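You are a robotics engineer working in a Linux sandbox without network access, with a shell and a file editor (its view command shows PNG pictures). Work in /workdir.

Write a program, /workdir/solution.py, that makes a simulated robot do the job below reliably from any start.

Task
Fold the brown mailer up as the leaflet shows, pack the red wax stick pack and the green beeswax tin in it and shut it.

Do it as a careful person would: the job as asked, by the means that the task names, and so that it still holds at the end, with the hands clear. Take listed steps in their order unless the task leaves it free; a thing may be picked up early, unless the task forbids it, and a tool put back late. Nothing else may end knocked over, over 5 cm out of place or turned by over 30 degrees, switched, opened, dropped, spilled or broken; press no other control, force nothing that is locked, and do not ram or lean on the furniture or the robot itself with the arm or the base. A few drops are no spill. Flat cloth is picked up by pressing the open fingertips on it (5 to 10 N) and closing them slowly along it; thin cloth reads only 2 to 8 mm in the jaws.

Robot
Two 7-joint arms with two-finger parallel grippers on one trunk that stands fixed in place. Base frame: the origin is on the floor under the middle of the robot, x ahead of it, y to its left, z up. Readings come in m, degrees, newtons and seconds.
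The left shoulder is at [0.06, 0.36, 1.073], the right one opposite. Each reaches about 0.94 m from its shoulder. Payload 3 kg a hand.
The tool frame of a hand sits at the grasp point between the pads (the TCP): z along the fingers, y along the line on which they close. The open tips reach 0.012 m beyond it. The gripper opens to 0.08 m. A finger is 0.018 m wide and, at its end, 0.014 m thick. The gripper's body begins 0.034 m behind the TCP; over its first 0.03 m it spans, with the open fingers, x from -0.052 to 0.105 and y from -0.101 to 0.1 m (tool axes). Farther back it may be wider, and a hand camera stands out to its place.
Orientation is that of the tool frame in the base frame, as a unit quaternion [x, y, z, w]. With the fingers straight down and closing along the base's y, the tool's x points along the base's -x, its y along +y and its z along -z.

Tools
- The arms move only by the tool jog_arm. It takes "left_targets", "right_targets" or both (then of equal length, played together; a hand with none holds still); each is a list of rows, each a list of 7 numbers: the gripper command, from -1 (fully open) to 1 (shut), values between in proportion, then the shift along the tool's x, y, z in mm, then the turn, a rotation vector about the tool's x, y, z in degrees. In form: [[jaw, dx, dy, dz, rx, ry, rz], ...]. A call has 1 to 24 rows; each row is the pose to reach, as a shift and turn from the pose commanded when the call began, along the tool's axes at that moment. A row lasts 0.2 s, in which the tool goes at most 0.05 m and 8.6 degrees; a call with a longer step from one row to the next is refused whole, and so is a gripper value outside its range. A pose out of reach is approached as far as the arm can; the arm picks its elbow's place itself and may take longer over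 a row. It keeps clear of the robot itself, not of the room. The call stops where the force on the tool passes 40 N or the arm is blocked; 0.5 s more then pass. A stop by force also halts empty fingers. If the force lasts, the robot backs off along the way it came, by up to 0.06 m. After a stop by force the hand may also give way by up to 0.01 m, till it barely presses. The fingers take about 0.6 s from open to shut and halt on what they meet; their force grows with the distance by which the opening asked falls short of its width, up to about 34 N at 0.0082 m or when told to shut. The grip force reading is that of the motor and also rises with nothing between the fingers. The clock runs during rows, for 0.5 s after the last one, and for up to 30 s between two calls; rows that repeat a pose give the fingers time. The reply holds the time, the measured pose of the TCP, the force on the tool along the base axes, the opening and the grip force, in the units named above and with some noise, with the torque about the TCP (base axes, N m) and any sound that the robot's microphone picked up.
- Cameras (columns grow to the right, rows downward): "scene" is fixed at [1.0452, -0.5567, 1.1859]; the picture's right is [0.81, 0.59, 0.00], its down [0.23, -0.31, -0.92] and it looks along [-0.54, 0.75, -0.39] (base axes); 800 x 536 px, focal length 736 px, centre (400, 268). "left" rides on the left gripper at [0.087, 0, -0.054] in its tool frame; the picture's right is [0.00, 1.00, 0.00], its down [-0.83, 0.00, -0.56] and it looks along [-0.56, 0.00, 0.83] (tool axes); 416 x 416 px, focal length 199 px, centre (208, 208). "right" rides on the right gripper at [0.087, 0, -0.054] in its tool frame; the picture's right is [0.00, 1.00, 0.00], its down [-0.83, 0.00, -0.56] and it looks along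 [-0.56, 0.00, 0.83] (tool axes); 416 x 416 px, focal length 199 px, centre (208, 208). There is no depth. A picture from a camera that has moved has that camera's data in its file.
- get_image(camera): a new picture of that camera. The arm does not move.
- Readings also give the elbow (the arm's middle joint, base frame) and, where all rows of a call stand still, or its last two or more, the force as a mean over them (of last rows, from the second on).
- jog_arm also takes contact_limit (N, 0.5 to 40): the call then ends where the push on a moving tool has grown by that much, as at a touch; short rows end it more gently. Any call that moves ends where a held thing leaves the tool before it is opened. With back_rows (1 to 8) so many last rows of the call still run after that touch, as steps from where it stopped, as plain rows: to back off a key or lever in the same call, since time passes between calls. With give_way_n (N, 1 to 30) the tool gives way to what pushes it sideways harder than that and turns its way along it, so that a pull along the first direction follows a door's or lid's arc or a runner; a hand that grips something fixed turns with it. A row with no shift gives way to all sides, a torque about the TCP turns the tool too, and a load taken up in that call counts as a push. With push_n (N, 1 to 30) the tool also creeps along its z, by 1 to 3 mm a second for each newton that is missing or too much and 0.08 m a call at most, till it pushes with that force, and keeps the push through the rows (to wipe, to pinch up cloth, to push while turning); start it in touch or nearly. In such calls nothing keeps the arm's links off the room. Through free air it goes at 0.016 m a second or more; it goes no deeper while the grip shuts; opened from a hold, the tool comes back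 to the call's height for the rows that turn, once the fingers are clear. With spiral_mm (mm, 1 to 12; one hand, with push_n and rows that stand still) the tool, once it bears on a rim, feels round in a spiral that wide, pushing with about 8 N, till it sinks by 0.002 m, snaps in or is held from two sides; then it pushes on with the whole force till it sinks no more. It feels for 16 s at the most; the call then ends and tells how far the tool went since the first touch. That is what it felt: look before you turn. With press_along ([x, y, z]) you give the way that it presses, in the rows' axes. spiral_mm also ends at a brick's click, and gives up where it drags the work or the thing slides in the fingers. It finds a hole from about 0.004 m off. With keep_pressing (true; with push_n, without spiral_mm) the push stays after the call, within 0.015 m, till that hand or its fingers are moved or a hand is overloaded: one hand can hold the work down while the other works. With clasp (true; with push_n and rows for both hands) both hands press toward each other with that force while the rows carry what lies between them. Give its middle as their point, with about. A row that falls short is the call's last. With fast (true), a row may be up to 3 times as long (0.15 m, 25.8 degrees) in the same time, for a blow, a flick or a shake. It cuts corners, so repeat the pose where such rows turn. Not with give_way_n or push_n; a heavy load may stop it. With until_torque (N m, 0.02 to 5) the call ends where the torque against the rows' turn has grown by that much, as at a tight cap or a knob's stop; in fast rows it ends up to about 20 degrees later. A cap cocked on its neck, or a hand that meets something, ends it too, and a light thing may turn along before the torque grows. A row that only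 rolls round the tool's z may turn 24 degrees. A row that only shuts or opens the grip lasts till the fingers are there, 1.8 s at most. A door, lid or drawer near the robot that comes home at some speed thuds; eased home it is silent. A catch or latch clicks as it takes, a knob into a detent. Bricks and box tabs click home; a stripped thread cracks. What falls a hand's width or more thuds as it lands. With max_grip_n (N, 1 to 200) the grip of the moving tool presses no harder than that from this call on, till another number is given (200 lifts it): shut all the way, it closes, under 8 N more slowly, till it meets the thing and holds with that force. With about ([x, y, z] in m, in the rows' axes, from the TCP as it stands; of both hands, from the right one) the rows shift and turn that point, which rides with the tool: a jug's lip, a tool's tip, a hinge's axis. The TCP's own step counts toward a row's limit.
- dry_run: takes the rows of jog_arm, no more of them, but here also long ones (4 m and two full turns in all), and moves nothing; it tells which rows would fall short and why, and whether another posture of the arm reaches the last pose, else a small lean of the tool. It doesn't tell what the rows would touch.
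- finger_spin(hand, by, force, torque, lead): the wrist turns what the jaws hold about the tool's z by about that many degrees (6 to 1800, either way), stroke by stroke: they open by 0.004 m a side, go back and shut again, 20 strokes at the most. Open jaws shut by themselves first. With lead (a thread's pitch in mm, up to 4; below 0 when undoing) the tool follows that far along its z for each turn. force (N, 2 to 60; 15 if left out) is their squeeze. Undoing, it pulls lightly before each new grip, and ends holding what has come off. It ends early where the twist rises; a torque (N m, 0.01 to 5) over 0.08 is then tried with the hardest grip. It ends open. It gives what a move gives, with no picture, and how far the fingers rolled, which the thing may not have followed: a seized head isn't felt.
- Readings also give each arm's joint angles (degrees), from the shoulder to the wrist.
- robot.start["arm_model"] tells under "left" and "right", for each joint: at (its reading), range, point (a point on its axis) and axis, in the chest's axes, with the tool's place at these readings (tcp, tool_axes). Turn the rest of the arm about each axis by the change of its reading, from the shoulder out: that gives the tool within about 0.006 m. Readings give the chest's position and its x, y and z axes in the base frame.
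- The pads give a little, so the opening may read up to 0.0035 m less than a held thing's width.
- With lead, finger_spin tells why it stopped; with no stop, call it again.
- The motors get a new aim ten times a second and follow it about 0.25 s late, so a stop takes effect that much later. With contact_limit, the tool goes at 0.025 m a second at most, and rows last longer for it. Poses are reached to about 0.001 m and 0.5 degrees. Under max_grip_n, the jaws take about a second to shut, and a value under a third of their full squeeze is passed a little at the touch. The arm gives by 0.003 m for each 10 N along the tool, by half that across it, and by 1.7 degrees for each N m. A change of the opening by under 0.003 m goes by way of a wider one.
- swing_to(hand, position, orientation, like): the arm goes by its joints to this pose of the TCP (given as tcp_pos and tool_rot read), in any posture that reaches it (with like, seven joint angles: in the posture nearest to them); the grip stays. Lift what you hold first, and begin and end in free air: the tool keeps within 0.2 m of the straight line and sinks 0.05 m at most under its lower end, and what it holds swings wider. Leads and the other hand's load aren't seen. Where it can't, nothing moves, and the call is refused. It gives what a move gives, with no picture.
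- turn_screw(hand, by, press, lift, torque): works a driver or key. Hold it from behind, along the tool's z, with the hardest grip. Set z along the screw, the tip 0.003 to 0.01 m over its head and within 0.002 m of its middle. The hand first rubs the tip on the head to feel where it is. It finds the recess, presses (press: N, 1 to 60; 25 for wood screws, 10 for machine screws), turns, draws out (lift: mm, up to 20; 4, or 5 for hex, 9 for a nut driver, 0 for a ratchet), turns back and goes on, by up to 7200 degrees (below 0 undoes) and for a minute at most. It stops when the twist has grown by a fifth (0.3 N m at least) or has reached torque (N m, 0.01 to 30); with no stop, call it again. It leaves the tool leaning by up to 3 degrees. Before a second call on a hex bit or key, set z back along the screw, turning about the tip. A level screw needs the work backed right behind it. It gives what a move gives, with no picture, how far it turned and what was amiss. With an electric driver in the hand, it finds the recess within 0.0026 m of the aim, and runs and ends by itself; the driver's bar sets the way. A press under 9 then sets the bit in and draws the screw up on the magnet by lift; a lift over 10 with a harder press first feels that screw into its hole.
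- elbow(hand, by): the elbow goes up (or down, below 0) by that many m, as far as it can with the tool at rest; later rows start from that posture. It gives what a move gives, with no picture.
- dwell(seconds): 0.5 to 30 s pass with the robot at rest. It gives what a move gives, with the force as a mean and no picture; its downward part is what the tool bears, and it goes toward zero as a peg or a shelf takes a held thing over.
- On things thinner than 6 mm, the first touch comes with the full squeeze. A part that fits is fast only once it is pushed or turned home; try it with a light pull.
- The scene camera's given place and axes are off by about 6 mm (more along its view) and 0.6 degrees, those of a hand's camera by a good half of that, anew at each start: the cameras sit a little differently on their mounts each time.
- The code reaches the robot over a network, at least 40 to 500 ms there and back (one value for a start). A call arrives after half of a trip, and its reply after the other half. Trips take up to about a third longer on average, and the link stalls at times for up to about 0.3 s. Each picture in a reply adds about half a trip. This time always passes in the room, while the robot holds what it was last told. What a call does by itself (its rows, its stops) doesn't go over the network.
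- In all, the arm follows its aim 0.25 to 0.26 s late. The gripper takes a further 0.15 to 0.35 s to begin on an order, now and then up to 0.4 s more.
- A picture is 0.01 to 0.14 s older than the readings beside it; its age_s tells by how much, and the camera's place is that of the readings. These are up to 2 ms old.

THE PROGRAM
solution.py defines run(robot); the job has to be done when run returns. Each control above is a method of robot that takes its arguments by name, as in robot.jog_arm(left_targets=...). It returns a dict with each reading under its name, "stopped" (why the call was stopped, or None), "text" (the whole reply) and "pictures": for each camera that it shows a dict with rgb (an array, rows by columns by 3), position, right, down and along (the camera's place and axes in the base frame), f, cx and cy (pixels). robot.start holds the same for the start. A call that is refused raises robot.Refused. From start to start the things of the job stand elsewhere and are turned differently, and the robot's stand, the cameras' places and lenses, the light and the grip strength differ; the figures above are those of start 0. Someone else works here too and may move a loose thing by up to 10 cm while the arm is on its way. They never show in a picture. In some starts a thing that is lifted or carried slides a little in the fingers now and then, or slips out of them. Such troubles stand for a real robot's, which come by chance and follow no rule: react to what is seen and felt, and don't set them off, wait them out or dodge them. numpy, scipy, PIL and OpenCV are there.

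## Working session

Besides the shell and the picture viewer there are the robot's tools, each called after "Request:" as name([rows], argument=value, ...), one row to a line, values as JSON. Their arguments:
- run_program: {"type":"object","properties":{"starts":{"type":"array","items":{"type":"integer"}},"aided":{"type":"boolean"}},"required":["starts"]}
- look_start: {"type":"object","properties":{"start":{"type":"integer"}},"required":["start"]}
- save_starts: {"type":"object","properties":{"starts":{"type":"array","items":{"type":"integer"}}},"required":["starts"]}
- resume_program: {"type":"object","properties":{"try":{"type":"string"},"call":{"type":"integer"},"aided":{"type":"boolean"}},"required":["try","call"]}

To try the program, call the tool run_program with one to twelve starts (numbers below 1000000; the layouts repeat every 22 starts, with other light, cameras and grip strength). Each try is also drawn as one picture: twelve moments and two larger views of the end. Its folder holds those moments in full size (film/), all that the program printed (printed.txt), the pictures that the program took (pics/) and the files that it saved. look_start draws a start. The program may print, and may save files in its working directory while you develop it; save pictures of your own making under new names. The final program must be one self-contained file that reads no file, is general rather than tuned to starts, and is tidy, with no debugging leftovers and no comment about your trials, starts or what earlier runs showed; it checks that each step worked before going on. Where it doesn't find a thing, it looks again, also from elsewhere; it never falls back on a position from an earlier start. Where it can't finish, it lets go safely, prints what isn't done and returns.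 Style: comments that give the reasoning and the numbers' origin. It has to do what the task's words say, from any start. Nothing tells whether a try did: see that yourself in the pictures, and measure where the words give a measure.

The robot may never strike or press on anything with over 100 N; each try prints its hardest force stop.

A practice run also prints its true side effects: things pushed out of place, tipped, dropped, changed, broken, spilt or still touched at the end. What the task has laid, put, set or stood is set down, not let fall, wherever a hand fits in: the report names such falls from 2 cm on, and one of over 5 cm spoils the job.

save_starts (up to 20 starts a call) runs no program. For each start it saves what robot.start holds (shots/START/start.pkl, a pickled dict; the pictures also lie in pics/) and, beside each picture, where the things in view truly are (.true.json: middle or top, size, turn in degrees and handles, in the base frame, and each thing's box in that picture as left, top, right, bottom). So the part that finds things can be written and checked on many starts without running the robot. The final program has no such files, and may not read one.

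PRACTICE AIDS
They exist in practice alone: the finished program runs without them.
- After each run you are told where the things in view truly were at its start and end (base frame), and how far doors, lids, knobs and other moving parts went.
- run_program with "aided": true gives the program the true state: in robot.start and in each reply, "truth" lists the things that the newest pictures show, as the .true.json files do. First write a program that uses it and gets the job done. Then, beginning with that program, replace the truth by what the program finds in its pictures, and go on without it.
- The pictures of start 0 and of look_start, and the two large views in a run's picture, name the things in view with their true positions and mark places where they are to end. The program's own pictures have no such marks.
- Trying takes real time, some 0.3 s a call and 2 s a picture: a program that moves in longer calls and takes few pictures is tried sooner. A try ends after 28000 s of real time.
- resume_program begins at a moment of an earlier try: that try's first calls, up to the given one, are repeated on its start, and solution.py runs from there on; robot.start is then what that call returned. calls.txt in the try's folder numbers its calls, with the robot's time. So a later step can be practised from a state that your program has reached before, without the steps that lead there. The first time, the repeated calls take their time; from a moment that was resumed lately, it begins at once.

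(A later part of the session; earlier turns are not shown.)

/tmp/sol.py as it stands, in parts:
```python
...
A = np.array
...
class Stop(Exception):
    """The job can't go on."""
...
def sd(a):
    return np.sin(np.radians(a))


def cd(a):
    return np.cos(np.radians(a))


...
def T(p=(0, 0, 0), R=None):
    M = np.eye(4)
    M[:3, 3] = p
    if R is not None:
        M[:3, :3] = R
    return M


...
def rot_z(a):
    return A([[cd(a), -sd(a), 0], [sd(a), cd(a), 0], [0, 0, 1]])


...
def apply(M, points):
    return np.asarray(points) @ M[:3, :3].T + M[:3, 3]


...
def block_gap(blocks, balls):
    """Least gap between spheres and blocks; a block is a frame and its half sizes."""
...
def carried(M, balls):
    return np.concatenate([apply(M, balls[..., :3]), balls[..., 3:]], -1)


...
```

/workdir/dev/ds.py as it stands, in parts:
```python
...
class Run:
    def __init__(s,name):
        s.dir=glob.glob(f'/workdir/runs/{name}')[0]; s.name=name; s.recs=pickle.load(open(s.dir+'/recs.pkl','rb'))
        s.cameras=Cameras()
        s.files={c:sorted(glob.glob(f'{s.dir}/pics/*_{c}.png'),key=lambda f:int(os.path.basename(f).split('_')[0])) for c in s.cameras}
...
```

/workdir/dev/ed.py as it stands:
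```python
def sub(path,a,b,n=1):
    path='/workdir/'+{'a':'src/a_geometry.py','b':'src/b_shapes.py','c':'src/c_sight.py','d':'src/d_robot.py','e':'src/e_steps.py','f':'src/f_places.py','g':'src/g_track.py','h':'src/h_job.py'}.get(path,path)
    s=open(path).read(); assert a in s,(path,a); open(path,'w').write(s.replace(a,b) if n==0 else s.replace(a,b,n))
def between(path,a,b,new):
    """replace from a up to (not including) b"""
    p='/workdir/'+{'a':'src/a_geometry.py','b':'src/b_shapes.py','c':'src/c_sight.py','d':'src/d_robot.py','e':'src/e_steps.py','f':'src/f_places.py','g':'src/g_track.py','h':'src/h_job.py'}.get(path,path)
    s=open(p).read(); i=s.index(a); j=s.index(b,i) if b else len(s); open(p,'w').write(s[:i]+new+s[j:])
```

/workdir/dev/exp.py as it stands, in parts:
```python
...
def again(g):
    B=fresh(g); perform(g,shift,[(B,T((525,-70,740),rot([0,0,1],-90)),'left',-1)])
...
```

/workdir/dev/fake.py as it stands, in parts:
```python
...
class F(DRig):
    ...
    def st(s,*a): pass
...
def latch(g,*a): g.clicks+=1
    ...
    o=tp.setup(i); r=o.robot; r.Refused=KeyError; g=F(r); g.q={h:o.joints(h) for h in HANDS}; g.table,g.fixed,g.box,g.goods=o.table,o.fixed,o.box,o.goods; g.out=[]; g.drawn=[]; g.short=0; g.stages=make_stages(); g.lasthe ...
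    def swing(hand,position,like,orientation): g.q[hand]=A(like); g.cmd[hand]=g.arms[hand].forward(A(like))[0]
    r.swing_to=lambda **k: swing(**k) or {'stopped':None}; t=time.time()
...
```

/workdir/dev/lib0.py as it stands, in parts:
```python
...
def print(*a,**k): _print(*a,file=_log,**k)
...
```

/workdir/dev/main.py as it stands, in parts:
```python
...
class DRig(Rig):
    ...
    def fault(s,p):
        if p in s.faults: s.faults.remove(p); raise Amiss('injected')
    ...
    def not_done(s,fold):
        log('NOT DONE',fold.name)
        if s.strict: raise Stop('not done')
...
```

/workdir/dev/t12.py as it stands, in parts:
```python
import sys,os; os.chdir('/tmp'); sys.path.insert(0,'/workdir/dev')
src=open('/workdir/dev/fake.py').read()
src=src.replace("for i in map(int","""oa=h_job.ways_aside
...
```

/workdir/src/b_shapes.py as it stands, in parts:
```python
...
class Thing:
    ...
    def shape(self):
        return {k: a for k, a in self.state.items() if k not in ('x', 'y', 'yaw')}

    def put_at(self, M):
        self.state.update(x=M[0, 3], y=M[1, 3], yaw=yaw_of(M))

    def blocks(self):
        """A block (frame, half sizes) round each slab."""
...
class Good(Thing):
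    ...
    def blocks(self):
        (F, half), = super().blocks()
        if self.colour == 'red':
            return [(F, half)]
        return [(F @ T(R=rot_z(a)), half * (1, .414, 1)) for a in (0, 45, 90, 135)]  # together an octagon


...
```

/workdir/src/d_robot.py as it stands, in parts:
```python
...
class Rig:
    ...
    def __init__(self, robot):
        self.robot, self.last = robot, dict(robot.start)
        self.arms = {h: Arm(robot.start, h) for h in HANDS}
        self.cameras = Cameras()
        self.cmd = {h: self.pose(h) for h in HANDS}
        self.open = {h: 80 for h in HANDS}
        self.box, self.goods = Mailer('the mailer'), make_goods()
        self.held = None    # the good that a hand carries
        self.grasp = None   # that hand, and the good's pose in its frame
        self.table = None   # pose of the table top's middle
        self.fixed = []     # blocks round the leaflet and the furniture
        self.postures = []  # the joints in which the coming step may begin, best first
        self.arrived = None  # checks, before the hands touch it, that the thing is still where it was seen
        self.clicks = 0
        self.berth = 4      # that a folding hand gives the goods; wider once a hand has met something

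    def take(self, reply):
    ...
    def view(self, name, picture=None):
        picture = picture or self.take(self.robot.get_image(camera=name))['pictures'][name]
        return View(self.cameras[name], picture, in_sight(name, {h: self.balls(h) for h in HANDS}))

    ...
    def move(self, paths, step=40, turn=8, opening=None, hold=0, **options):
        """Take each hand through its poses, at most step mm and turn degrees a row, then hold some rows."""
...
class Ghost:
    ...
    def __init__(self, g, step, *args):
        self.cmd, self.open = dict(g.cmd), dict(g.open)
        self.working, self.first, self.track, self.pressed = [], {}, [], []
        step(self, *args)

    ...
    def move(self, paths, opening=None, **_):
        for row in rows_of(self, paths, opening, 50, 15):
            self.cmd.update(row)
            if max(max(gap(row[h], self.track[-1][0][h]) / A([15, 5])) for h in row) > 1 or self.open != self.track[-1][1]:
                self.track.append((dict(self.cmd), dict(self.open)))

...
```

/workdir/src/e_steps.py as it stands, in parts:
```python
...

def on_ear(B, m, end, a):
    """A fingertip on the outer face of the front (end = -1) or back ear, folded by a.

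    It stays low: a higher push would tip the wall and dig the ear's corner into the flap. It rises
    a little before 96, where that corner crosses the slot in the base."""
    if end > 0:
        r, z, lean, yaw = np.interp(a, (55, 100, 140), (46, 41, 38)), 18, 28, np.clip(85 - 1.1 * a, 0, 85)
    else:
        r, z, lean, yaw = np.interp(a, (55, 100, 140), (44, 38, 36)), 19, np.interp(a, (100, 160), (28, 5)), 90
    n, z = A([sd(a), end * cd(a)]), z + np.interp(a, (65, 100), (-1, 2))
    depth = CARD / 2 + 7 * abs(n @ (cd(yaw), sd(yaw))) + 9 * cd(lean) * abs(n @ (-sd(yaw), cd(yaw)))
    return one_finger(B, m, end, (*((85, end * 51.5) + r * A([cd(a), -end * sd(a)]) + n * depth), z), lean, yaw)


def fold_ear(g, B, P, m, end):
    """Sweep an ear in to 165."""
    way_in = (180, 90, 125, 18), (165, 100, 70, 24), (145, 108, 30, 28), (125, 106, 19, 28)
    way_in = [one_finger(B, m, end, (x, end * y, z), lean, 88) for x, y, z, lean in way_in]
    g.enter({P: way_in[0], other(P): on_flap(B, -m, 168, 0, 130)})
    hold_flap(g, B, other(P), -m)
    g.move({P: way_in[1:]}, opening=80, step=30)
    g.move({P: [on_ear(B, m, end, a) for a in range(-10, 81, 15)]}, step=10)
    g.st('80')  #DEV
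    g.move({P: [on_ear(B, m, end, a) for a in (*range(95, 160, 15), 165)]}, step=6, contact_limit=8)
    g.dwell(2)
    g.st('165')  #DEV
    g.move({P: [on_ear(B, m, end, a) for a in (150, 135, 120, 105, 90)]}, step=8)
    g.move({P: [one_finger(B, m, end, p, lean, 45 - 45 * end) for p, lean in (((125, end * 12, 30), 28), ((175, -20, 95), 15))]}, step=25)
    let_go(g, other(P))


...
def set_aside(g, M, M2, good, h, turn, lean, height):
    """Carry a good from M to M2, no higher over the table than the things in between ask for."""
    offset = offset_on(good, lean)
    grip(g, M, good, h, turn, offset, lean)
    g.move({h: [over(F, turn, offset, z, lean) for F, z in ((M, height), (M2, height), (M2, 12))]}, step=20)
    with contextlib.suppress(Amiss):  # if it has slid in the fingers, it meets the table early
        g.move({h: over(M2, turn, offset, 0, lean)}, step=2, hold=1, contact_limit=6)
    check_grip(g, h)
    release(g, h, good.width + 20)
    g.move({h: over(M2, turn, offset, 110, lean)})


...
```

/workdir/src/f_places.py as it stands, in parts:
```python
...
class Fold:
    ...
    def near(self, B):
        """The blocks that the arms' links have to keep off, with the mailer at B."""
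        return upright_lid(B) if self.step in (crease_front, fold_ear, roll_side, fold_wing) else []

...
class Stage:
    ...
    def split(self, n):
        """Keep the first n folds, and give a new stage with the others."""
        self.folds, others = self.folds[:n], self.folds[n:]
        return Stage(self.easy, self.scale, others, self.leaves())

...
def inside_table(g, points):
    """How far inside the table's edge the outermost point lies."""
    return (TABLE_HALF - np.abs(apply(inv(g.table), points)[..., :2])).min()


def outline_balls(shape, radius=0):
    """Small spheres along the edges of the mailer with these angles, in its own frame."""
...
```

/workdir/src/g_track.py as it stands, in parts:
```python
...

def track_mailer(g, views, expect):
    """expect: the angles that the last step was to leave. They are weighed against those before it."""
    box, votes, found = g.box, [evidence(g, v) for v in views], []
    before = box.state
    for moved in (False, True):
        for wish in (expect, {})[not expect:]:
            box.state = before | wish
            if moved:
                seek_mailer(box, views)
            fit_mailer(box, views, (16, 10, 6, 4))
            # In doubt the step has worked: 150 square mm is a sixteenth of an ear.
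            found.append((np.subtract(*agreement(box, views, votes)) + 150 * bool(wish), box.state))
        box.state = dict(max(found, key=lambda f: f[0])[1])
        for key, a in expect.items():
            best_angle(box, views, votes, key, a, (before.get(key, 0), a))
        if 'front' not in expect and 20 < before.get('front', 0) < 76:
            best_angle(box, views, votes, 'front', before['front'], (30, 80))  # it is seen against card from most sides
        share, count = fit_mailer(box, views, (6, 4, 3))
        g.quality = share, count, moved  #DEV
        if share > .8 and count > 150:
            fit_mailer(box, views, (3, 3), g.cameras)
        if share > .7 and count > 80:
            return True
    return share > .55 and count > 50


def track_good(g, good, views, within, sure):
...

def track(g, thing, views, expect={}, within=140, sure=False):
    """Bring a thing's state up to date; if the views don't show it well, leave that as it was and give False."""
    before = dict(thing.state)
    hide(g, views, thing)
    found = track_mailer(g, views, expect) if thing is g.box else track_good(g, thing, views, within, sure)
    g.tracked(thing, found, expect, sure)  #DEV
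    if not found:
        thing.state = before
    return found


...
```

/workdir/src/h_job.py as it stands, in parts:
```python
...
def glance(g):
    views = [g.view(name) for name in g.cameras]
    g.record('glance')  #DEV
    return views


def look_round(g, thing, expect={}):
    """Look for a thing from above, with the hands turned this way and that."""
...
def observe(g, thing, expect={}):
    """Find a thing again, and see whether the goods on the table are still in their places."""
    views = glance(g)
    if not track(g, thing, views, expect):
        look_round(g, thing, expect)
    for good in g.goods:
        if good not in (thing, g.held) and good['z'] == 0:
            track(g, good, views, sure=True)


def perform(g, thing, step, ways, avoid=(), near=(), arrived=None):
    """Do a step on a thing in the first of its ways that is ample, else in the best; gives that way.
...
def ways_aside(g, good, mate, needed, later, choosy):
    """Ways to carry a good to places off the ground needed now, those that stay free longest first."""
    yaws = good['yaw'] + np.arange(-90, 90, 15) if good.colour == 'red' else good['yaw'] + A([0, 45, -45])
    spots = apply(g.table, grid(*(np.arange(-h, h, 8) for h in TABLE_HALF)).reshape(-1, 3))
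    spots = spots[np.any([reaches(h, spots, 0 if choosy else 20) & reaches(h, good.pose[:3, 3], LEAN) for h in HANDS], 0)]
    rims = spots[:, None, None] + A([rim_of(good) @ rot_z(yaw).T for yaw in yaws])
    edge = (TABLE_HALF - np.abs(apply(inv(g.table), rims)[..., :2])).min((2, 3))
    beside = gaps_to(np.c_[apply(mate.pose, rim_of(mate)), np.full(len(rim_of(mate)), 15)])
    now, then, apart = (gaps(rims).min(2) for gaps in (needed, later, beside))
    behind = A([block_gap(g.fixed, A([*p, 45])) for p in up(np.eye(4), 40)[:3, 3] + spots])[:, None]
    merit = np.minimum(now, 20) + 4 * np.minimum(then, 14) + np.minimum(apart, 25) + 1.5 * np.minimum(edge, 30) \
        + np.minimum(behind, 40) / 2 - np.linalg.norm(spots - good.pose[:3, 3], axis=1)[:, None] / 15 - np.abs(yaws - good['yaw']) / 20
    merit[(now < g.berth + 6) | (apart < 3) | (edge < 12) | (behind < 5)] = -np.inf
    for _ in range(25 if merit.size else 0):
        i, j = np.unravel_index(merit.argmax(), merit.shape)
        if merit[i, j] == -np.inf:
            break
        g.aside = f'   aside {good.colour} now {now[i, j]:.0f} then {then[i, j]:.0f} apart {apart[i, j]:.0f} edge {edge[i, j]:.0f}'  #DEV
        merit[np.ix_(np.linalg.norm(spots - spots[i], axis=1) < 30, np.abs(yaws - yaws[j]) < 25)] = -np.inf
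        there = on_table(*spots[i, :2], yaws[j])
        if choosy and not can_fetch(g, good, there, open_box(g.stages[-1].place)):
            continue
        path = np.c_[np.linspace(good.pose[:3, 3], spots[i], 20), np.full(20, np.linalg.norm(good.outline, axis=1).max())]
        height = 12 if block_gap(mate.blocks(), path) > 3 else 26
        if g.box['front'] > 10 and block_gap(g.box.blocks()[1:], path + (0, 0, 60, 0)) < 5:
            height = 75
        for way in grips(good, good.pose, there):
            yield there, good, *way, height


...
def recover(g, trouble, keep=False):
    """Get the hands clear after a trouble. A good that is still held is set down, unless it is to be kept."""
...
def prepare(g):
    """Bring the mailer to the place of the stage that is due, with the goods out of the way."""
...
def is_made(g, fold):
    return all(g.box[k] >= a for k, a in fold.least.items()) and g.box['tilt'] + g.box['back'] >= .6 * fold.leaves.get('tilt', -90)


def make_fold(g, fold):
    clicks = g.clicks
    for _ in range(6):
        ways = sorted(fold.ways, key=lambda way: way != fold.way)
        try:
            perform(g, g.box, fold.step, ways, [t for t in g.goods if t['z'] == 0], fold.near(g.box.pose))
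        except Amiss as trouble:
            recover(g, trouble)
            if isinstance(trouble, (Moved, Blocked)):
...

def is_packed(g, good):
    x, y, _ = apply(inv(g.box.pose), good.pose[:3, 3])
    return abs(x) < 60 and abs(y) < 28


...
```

View /workdir/pics/v.png

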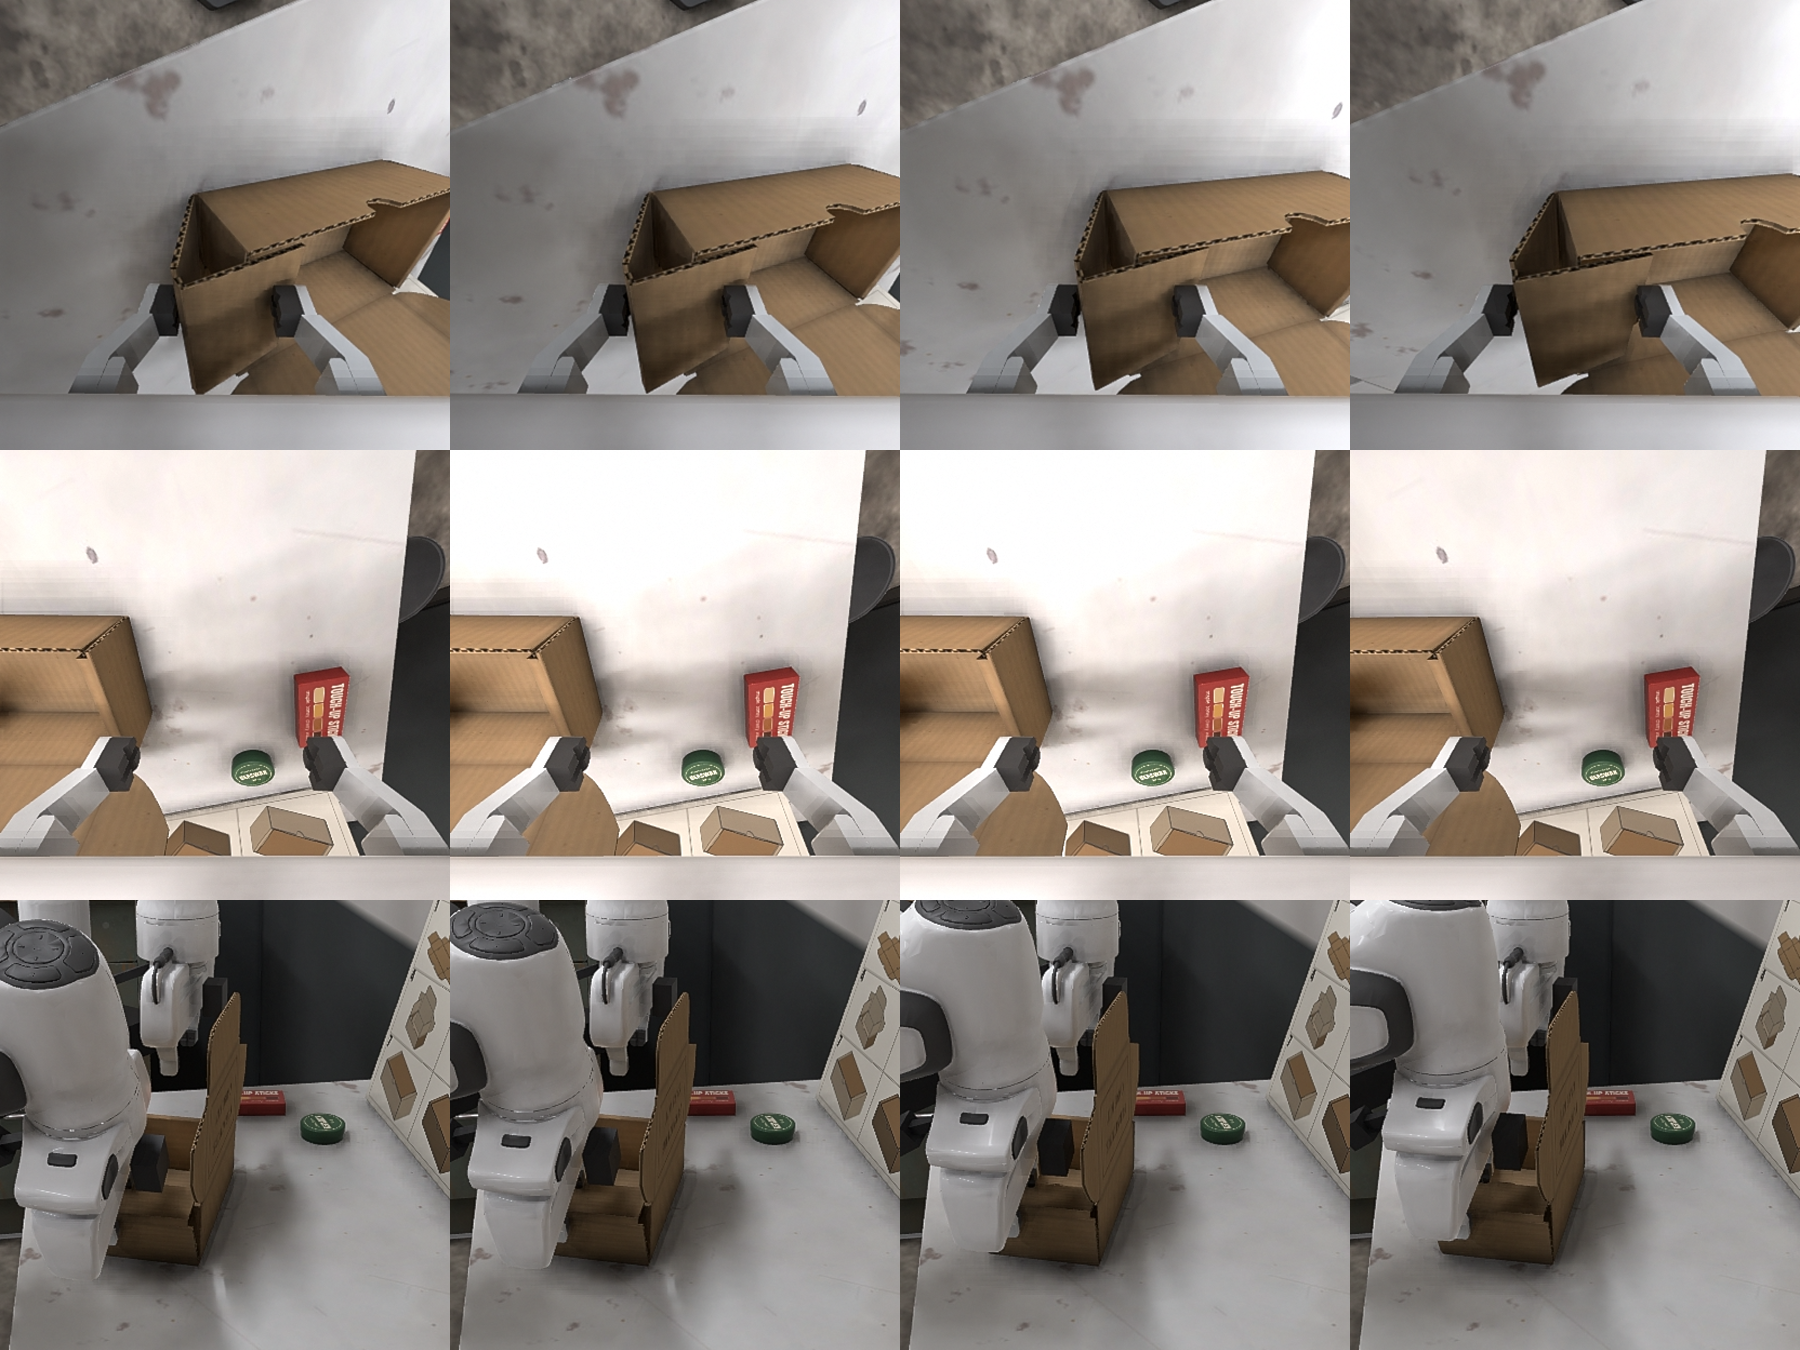

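```bash
cd /workdir; cat > dev/pc.py <<'E'
"""python3 pc.py run_dir call call ... : the three pictures of the glances that begin at these calls"""
import cv2,numpy as np,glob,sys,os
d='/workdir/runs/'+sys.argv[1]
calls=[int(l.split()[0]) for l in open(d+'/calls.txt') if 'get_image' in l]
fs=sorted(glob.glob(d+'/pics/*.png'),key=lambda f:int(os.path.basename(f).split('_')[0])); fs=[f for f in fs if not os.path.basename(f).startswith('000')]
print(len(calls),len(fs),[os.path.basename(f) for f in fs[:4]],os.path.basename(fs[-1]),calls[:4],calls[-1])
at=dict(zip(calls,fs)); rows=[]
for c in map(int,sys.argv[2:]):
    r=[]
    for n in (c,c+1,c+2):
        im=cv2.imread(at[n])
        if 'scene' in at[n]: im=im[130:430,280:580]
        im=cv2.resize(im,(440,440),interpolation=cv2.INTER_CUBIC); cv2.putText(im,os.path.basename(at[n]),(4,20),0,.7,(0,255,255),2); r.append(im)
    rows.append(np.hstack(r))
cv2.imwrite('/workdir/pics/v.png',np.vstack(rows))
E
rm pics/v.png; python3 dev/pc.py 085_start33 269 279 299
```

```text
156 156 ['006_scene.png', '007_left.png', '008_right.png', '014_scene.png'] 839_right.png [4, 5, 6, 11] 800
```

View /workdir/pics/v.png

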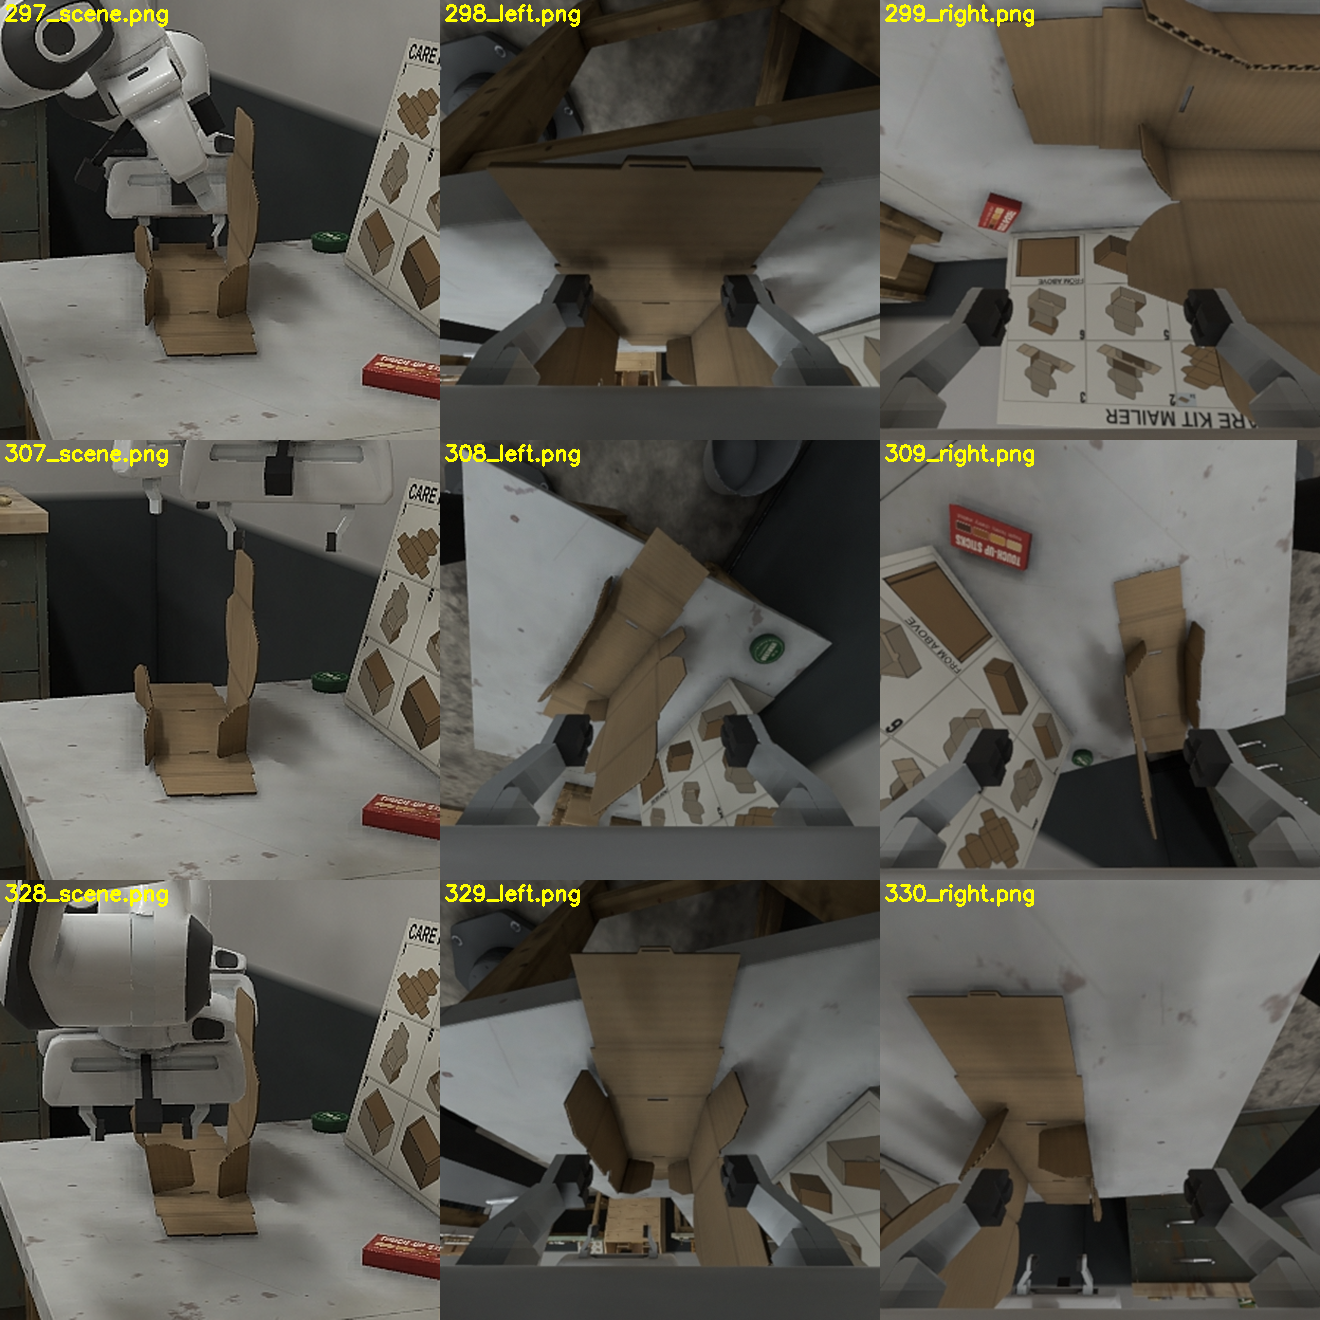

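```bash
cd /workdir; sed -i 's/im=im\[130:430,280:580\]/im=im[0:536,130:666] if os.environ.get("WIDE") else im[130:430,280:580]/' dev/pc.py; WIDE=1 python3 dev/pc.py 085_start35 11 16 20
```

```text
75 75 ['006_scene.png', '007_left.png', '008_right.png', '014_scene.png'] 271_right.png [4, 5, 6, 11] 187
```

View /workdir/pics/v.png

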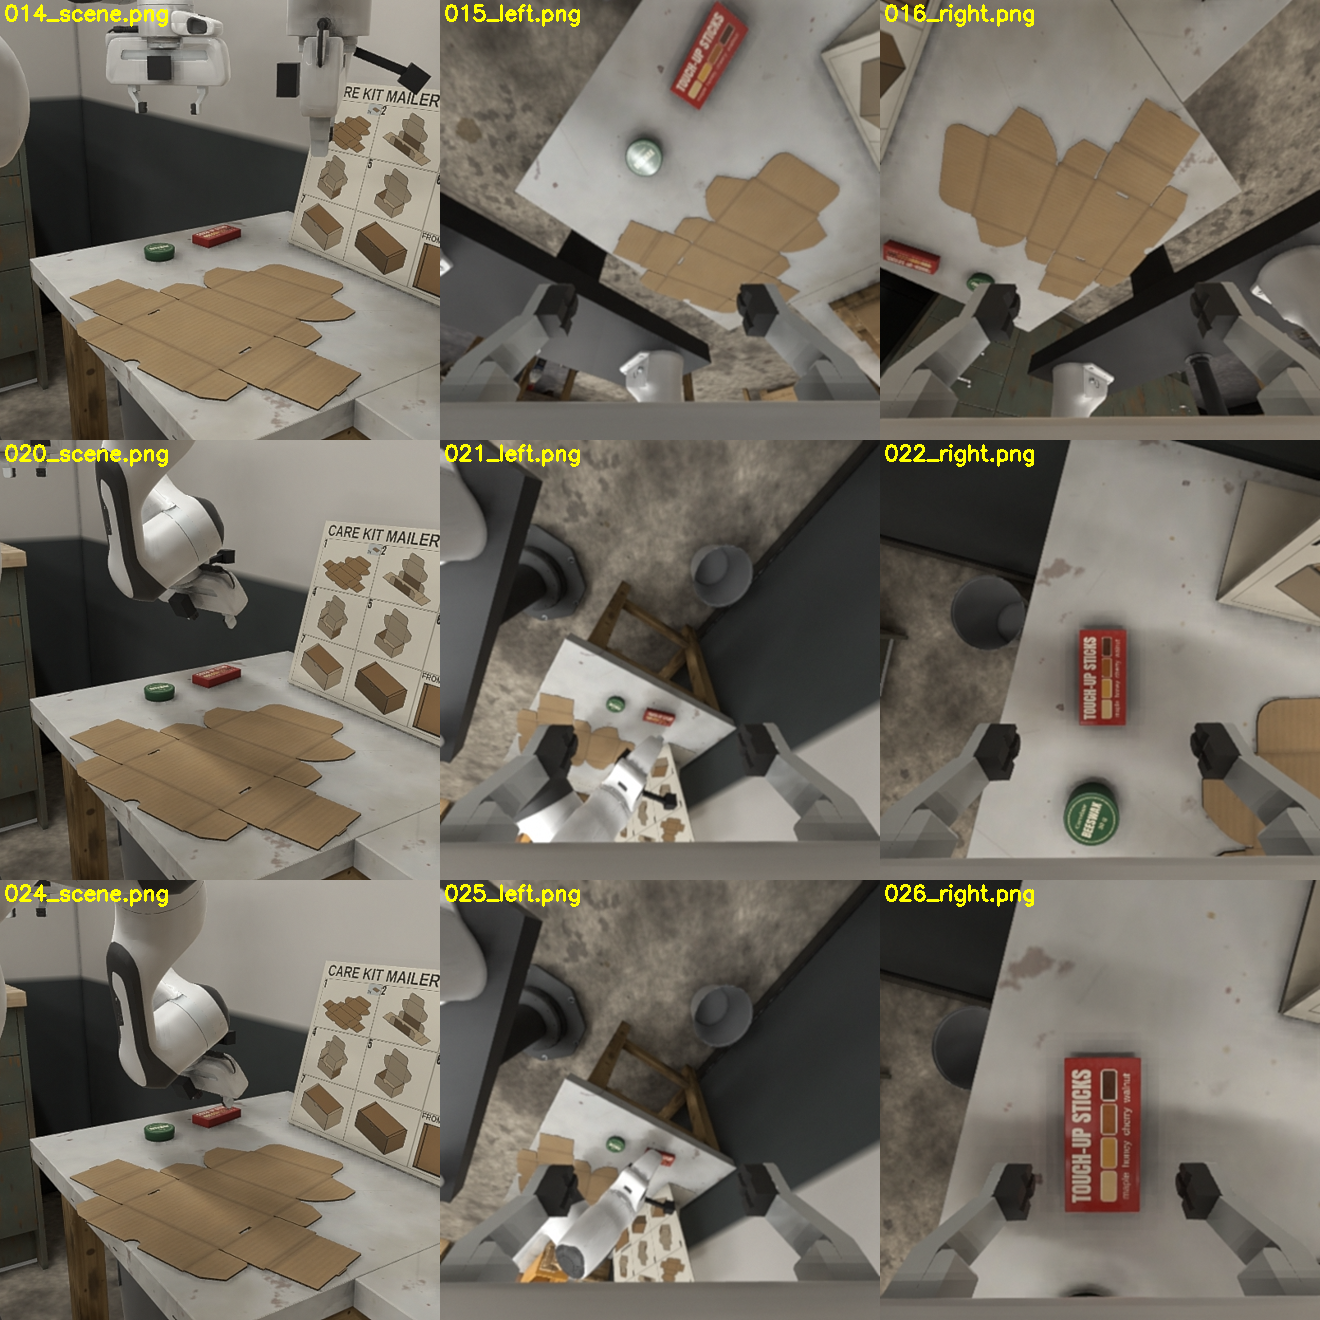

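```bash
cd /workdir; WIDE=1 python3 dev/pc.py 085_start35 30; python3 - <<'E'
import cv2,numpy as np
a=cv2.imread('pics/v.png'); b=cv2.imread('runs/085_start35/film/02_81s.png'); print(b.shape)
b=cv2.resize(b,None,fx=1320/b.shape[1],fy=1320/b.shape[1],interpolation=cv2.INTER_CUBIC)
cv2.imwrite('pics/v.png',np.vstack([b,a]))
E
```

```text
75 75 ['006_scene.png', '007_left.png', '008_right.png', '014_scene.png'] 271_right.png [4, 5, 6, 11] 187
(400, 640, 3)
```

View /workdir/pics/v.png

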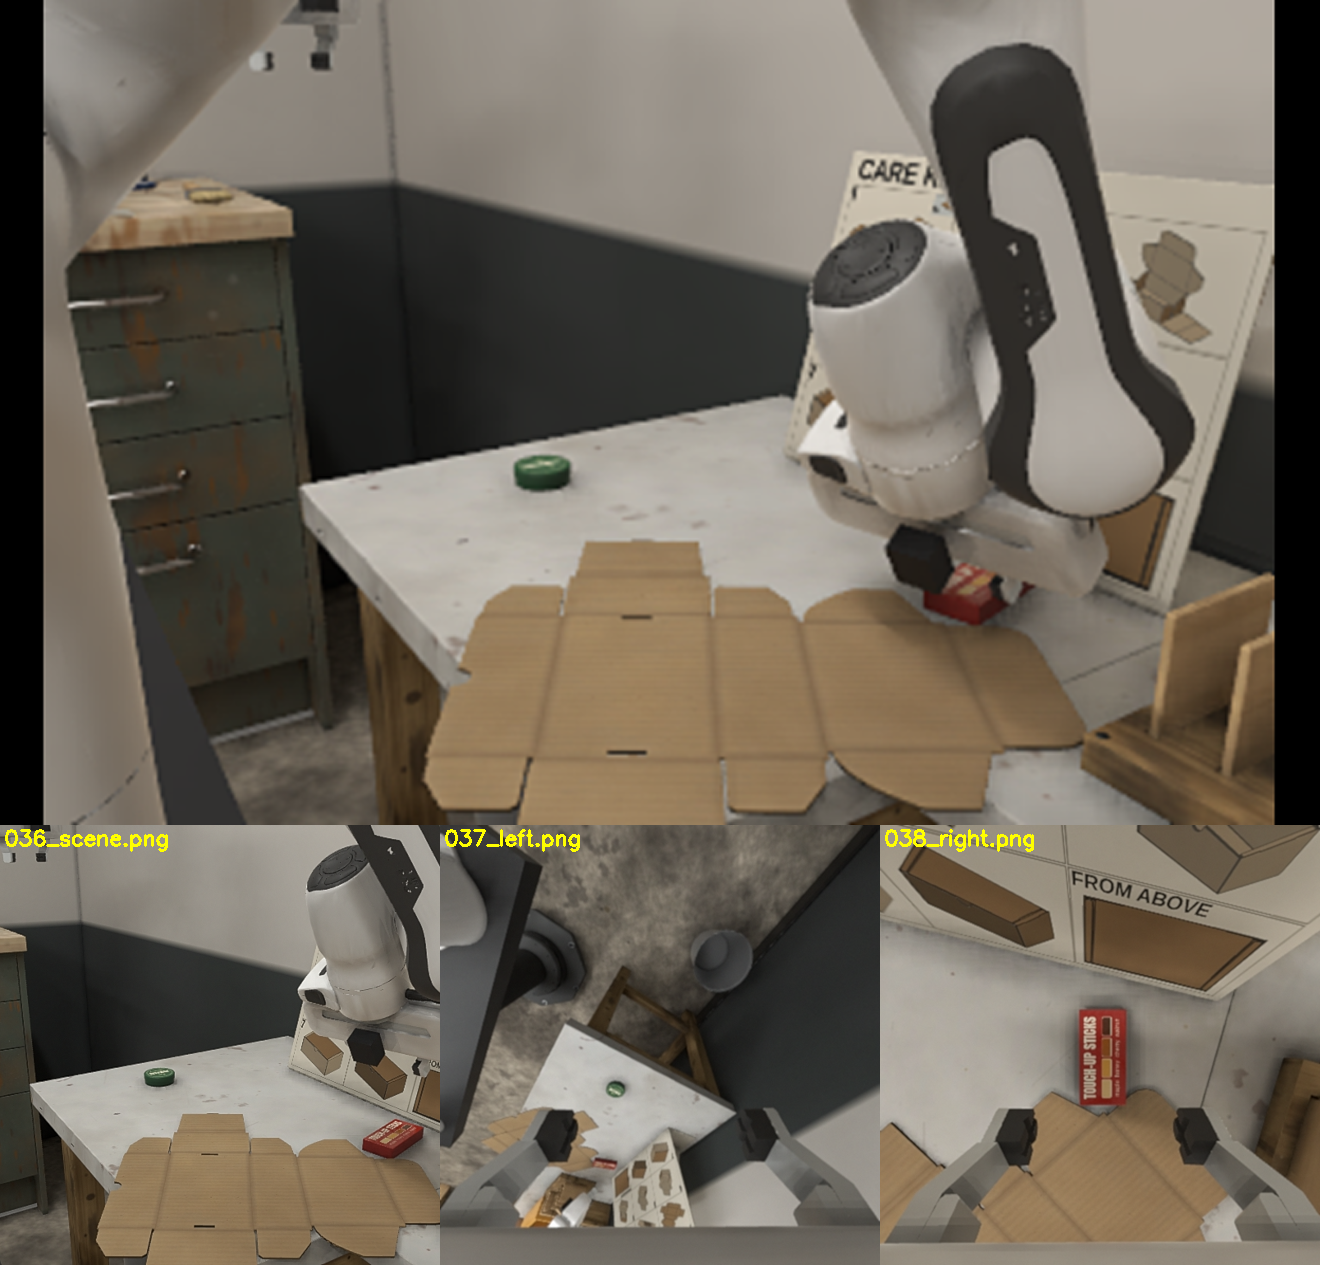

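```bash
cd /workdir/dev; python3 - <<'E'
from ed import *
sub('h','''        height = 12 if block_gap(mate.blocks(), path) > 3 else 26
        if g.box['front'] > 10 and block_gap(g.box.blocks()[1:], path + (0, 0, 60, 0)) < 5:
            height = 75
''','''        # A good may slip, so it is carried low; it may also sag in the fingers, so it passes things by 25 mm.
        height = 43 if block_gap(mate.blocks(), path) < 10 else 30 if block_gap(g.box.blocks(), path) < 10 else 16
        if g.box['front'] > 10 and block_gap(g.box.blocks()[1:], path + (0, 0, 60, 0)) < 10:
            height = 88
''')
sub('e',"((M, height), (M2, height), (M2, 12))]}, step=20)","((M, height), (M2, height), (M2, 16))]}, step=20)")
sub('h','''    """Find a thing again, and see whether the goods on the table are still in their places."""
    views = glance(g)
    if not track(g, thing, views, expect):
        look_round(g, thing, expect)
    for good in g.goods:
        if good not in (thing, g.held) and good['z'] == 0:
            track(g, good, views, sure=True)
''','''    """Find a thing again, and see whether the others on the table are still in their places."""
    views = glance(g)
    if not track(g, thing, views, expect):
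        look_round(g, thing, expect)
    for t in (g.box, *g.goods):
        if t not in (thing, g.held) and t['z'] == 0:
            track(g, t, views, sure=True)
''')
sub('g','def track_mailer(g, views, expect):','def track_mailer(g, views, expect, sure):')
sub('g','''        if share > .7 and count > 80:
            return True
    return share > .55 and count > 50
''','''        if share > (.85 if sure else .7) and count > 80:
            return True
    return share > .55 and count > 50 and not sure
''')
sub('g',"track_mailer(g, views, expect) if thing is g.box else track_good(g, thing, views, within, sure)","track_mailer(g, views, expect, sure) if thing is g.box else track_good(g, thing, views, within, sure)")
sub('g',"""def track(g, thing, views, expect={}, within=140, sure=False):
    \"\"\"Bring a thing's state up to date; if the views don't show it well, leave that as it was and give False.\"\"\"""",
"""def track(g, thing, views, expect={}, within=140, sure=False):
    \"\"\"Bring a thing's state up to date; if the views don't show it well, leave that as it was and give False.

    sure asks for a better fit, for views that weren't aimed at the thing.\"\"\"""")
between('h','def make_fold(g, fold):','def is_packed','''def check_fold(g, fold, clicked):
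    """Look at what a fold has left, and tell whether that will do."""
    expect = fold.leaves
    if fold.step is roll_side:
        # Pictures can hardly tell a latched wall from one that stands half open, but the tab clicks.
        m = fold.way[1]
        if clicked:
            g.box.latch(m)
            g.box.put_at(g.box.pose @ T((-15 * m, 0, 0)))  # the pinch has drawn the wall to the hand's middle
        expect = {} if clicked else {('outer', m): 88, ('top', m): 48, ('inner', m): 104}
    before = dict(g.box.state)
    observe(g, g.box, expect)
    if not is_made(g, fold) and fold.step is not roll_side:
        g.box.state.update({k: before.get(k, 0) for k in expect})
        look_round(g, g.box, expect)
    g.st('after', fold.name)  #DEV
    return is_made(g, fold)


def make_fold(g, fold):
    clicks, g.failures = g.clicks, 0
    for _ in range(7):
        ways = sorted(fold.ways, key=lambda way: way != fold.way)
        try:
            perform(g, g.box, fold.step, ways, [t for t in g.goods if t['z'] == 0], fold.near(g.box.pose))
            trusted = True
        except Amiss as trouble:
            recover(g, trouble)
            if isinstance(trouble, (Moved, Blocked)):
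                observe(g, g.box)
                g.stages[0].place = None
                prepare(g)
                continue
            # A crease that wasn't bent right over can look nearly done, so these are simply made again.
            trusted = fold.step not in (crease_back, crease_front, fold_ear, square_walls, fold_wing, shut_lid) or g.failures > 3
        if check_fold(g, fold, g.clicks > clicks) and trusted:
            return
        g.failures += 1
        g.not_done(fold)  #DEV
    raise Stop(f'{fold.name} would not fold')


''')
sub('d','''        self.clicks = 0
''','''        self.clicks = 0
        self.failures = 0   # of the fold in hand
''')
sub('d','''        self.cmd, self.open = dict(g.cmd), dict(g.open)
        self.working''','''        self.cmd, self.open, self.failures = dict(g.cmd), dict(g.open), 0
        self.working''')
sub('e','''def on_ear(B, m, end, a):''','''def on_ear(B, m, end, a, lift=0):''')
sub('e','''    a little before 96, where that corner crosses the slot in the base."""''','''    by 3 + lift before 96, where that corner crosses the slot in the base."""''')
sub('e',"z + np.interp(a, (65, 100), (-1, 2))","z + np.interp(a, (65, 100), (-1 - lift / 2, 2 + lift / 2))")
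sub('e','''    g.move({P: [on_ear(B, m, end, a) for a in range(-10, 81, 15)]}, step=10)
    g.st('80')  #DEV
    g.move({P: [on_ear(B, m, end, a) for a in (*range(95, 160, 15), 165)]}, step=6, contact_limit=8)
''','''    lift = 5 * min(g.failures, 2)  # if its corner has caught, the ear is drawn up more
    g.move({P: [on_ear(B, m, end, a, lift) for a in range(-10, 81, 15)]}, step=10)
    g.st('80')  #DEV
    g.fault(('ear', m, end))  #DEV
    g.move({P: [on_ear(B, m, end, a, lift * (a < 115)) for a in (*range(95, 160, 15), 165)]}, step=6, contact_limit=8 + lift / 2)
''')
sub('dev/fake.py',"    def swing(hand","""    if os.environ.get('DIST'):
        rng=np.random.default_rng(int(os.environ['DIST'])*100+i); M=g.box.pose
        for _ in range(200):
            a,d=rng.uniform(0,360),rng.uniform(60,100); g.box.put_at(T((d*cd(a),d*sd(a),0))@M@T(R=rot_z(rng.uniform(-15,15)))); b=carried(g.box.pose,outline_balls({}))
            if inside_table(g,apply(g.box.pose,[(0,50,0)]))>90 and block_gap(g.fixed[:3]+[x for t in g.goods for x in t.blocks()],b)>2: break
        else: g.box.put_at(M)
        g.out.append(str(A([*(g.box.pose-M)[:2,3],g.box['x'],g.box['y'],g.box['yaw']]).round()))
    def swing(hand""")
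E
export DIST=1; ./F 0 1 2 3 4 5 6 7 8 9 10 11 12 13 | cut -c1-220
```

```text
1 [ -60.  -39.  513. -178.  -83.] r(20,20,215,139) g(24,24,26,96)* raba18* lain14 lain14 fowi14 fowi14  19s
0 [  43.  -72.  653. -121.  -51.] r(55,14,141,53) seas16 g(24,24,28,142)* raba18* foea19 sqwa16 drbysi16* piup16 lain14 piup16 lain14 fowi14 fowi14  22s
3 [ 60. -73. 613. -28. -65.] stfr16 r(23,16,46,29) g(106,18,25,38)** foea18 foea15* lain14 lain14 fowi14 fowi14  27s
2 [ 64. -52. 628. -94. -11.] g(19,19,14,126) drbyfr12** foea14 foea10 rosi15 drbysi17* piup17 lain14 piup17 lain14 fowi14 fowi14  34s
4 [  46.  -74.  685. -108.  -38.] seas16 r(68,66,28,36) seas16 g(20,20,21,142)* raba16* foea19 foea12 piup17 lain14 piup17 lain14 fowi14 fowi14  26s
TROUBLE the mailer is out of reach
5 [  61.  -55.  654. -155.  -45.] r(37,12,130,30) g(19,9,184,14)** crba17* !-85 r(22,22,309,182)** lain14 lain14 fowi14 fowi14  47s
TROUBLE the mailer is out of reach
6 [ 52. -46. 607. -69. -47.] seas17 r(51,22,32,40) seas17 g(23,23,32,126)* crba19* foea18 foea18 !-93** lain14 lain14 fowi14 fowi14  49s
8 [  53.  -67.  670. -157.  -50.] r(20,20,89,31) g(109,107,28,30)* raba18* foea18 foea19 piup17 lain14 piup17 lain14 fowi14 fowi14  20s
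9 [  29.  -94.  656. -207.  -51.] r(30,16,118,83) g(39,16,29,30)* raba18* foea16 piup17 lain14 piup17 lain14 fowi14 fowi14  23s
7 [ -47.  -64.  514. -137.  -60.] r(38,15,60,37) seas14 g(65,17,70,30)*** foea19* foea19 drbysi17* lain12 piup12 lain12 fowi14 fowi14  78s
10 [ 73. -34. 625. -85. -44.]* r(20,20,33,31) g(84,19,29,54)* foea12** lain14 lain14 fowi14 fowi14  48s
11 [ 38.  55. 485. -60. -70.] r(22,22,347,29) seas18 g(38,21,425,30)*** foea17 drbyfr19* piup17 lain14 piup18 lain14 fowi14 fowi14  46s
TROUBLE the mailer is out of reach
12 [  33.  -62.  636. -150.  -41.] seas16 r(22,22,249,30) drbyfr17** !-81 piup17 lain14 piup17 lain14 fowi14 fowi14  30s
13 [ -60.  -50.  372. -193.  -58.] seas17 r(46,15,192,33) g(22,22,368,72)*** foea17 foea11 foea19 piup17 lain14 piup18 lain14 fowi14 fowi14  40s
```

```bash
cd /workdir; nproc; for r in 085_start22 085_start33 085_start35 085_start39 081_start2 081_start4 081_start21 081_start0 081_start7; do python3 - $r <<'E'
import sys,os,glob,time
fs=sorted(glob.glob(f'runs/{sys.argv[1]}/pics/*.png'),key=os.path.getmtime)
f=lambda x:time.strftime('%H:%M:%S',time.gmtime(os.path.getmtime(x)))
print(sys.argv[1],len(fs),f(fs[0]),f(fs[3]),f(fs[len(fs)//2]),f(fs[-1]),f(f'runs/{sys.argv[1]}/film.png'))
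E
done; tail -qn1 runs/081_start*/log.txt; cd dev; export DIST=2; ./F 14 15 16 17 18 19 20 21 11 13 7 1| cut -c1-220
```

```text
2
085_start22 165 00:00:00 00:00:00 00:00:00 00:00:00 00:00:00
085_start33 159 00:00:00 00:00:00 00:00:00 00:00:00 00:00:00
085_start35 78 00:00:00 00:00:00 00:00:00 00:00:00 00:00:00
085_start39 192 00:00:00 00:00:00 00:00:00 00:00:00 00:00:00
081_start2 186 00:00:00 00:00:00 00:00:00 00:00:00 00:00:00
081_start4 162 00:00:00 00:00:00 00:00:00 00:00:00 00:00:00
081_start21 186 00:00:00 00:00:00 00:00:00 00:00:00 00:00:00
081_start0 156 00:00:00 00:00:00 00:00:00 00:00:00 00:00:00
081_start7 174 00:00:00 00:00:00 00:00:00 00:00:00 00:00:00
real 1827 cpu 134
real 2006 cpu 150
real 1078 cpu 103
real 1078 cpu 93
real 1946 cpu 120
real 2020 cpu 179
real 1003 cpu 92
real 2026 cpu 150
real 1935 cpu 134
real 2212 cpu 192
real 2005 cpu 119
real 2110 cpu 175
14 [ -31.  -86.  441. -222. -114.] r(28,6,77,77) g(23,23,340,40)* seas15 r(51,51,206,160)* crfr16 foea14* r(59,59,346,77)* piup14 lain14 lain14 fowi14 fowi14  42s
15 [  49.  -65.  515. -207. -139.] r(12,12,244,33) g(29,14,259,38)** crfr11 foea19 foea6 foea9* rosi18* lain14 lain12 fowi14 fowi14  64s
16 [ 78. -43. 610. -88. -47.] seas17 r(29,18,103,53) g(18,18,177,14)** foea14 foea10 rosi16 drbysi17* piup17 lain14 lain14 fowi14 fowi14  47s
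17 [  56.  -69.  728. -278.  -25.]* seas16 g(22,22,490,32) slbl18* r(19,19,29,41)*** foea18 lain14 lain14 fowi14 fowi14  34s
TROUBLE the mailer is out of reach
19 [ 69.  -5. 612. -70. -49.] seas17 r(21,21,181,32) seas17 g(98,98,25,30)** !-84 piup17 lain14 piup17 lain14 fowi14 fowi14  30s
TROUBLE the mailer is out of reach
18 [  83.  -10.  750. -116.    1.] r(21,21,137,55) seas14 g(25,25,486,30) Stop('there is no room to work on the mailer') [[530.0, -15.0, -45.0], [485.0, -15.0, -50.0], [590.0, -30.0, -80.0], [590.0, -30.0, -80.0]]  74s
20 [ -85.  -51.  513. -120. -118.] r(20,20,447,58) g(24,0,443,30)* g(20,20,323,86)* foea19 foea12********** Stop('there is no room to work on the mailer') [[605.0, -30.0, -110.0]]  61s
11 [-71.  25. 376. -90. -79.] r(21,21,344,62) seas18 g(38,21,424,30) slbl17*** foea17 drbyfr19* piup17 lain14 piup18 lain14 fowi14 fowi14  41s
21 [ -35.  -64.  314. -212.  -79.] 0 1 seas18 r(59,17,445,48) g(20,20,43,32) slbl9* stfr17* crfr17 foea13** piup18 lain14 piup18 lain14 fowi14 fowi14  70s
7 [  39.  -60.  600. -133.  -55.] seas16 r(64,15,128,31) g(17,17,136,30)** foea19* foea19 drbysi17* piup17 lain14 lain14 fowi14 fowi14  58s
TROUBLE the mailer is out of reach
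13 [ -51.  -72.  381. -215.  -76.] seas17 r(46,15,192,33) g(20,20,368,72) Stop('there is no room to work on the mailer') [[515.0, -30.0, -45.0], [485.0, -15.0, -50.0], [560.0, 30.0, -105.0], [560.0, 30.0, -105.0]]  68s
1 [ -73.  -48.  500. -187.  -95.] r(22,22,281,106) g(27,27,25,48)* drbyfr17* stba19* lain14 lain14 fowi14 fowi14  14s
```

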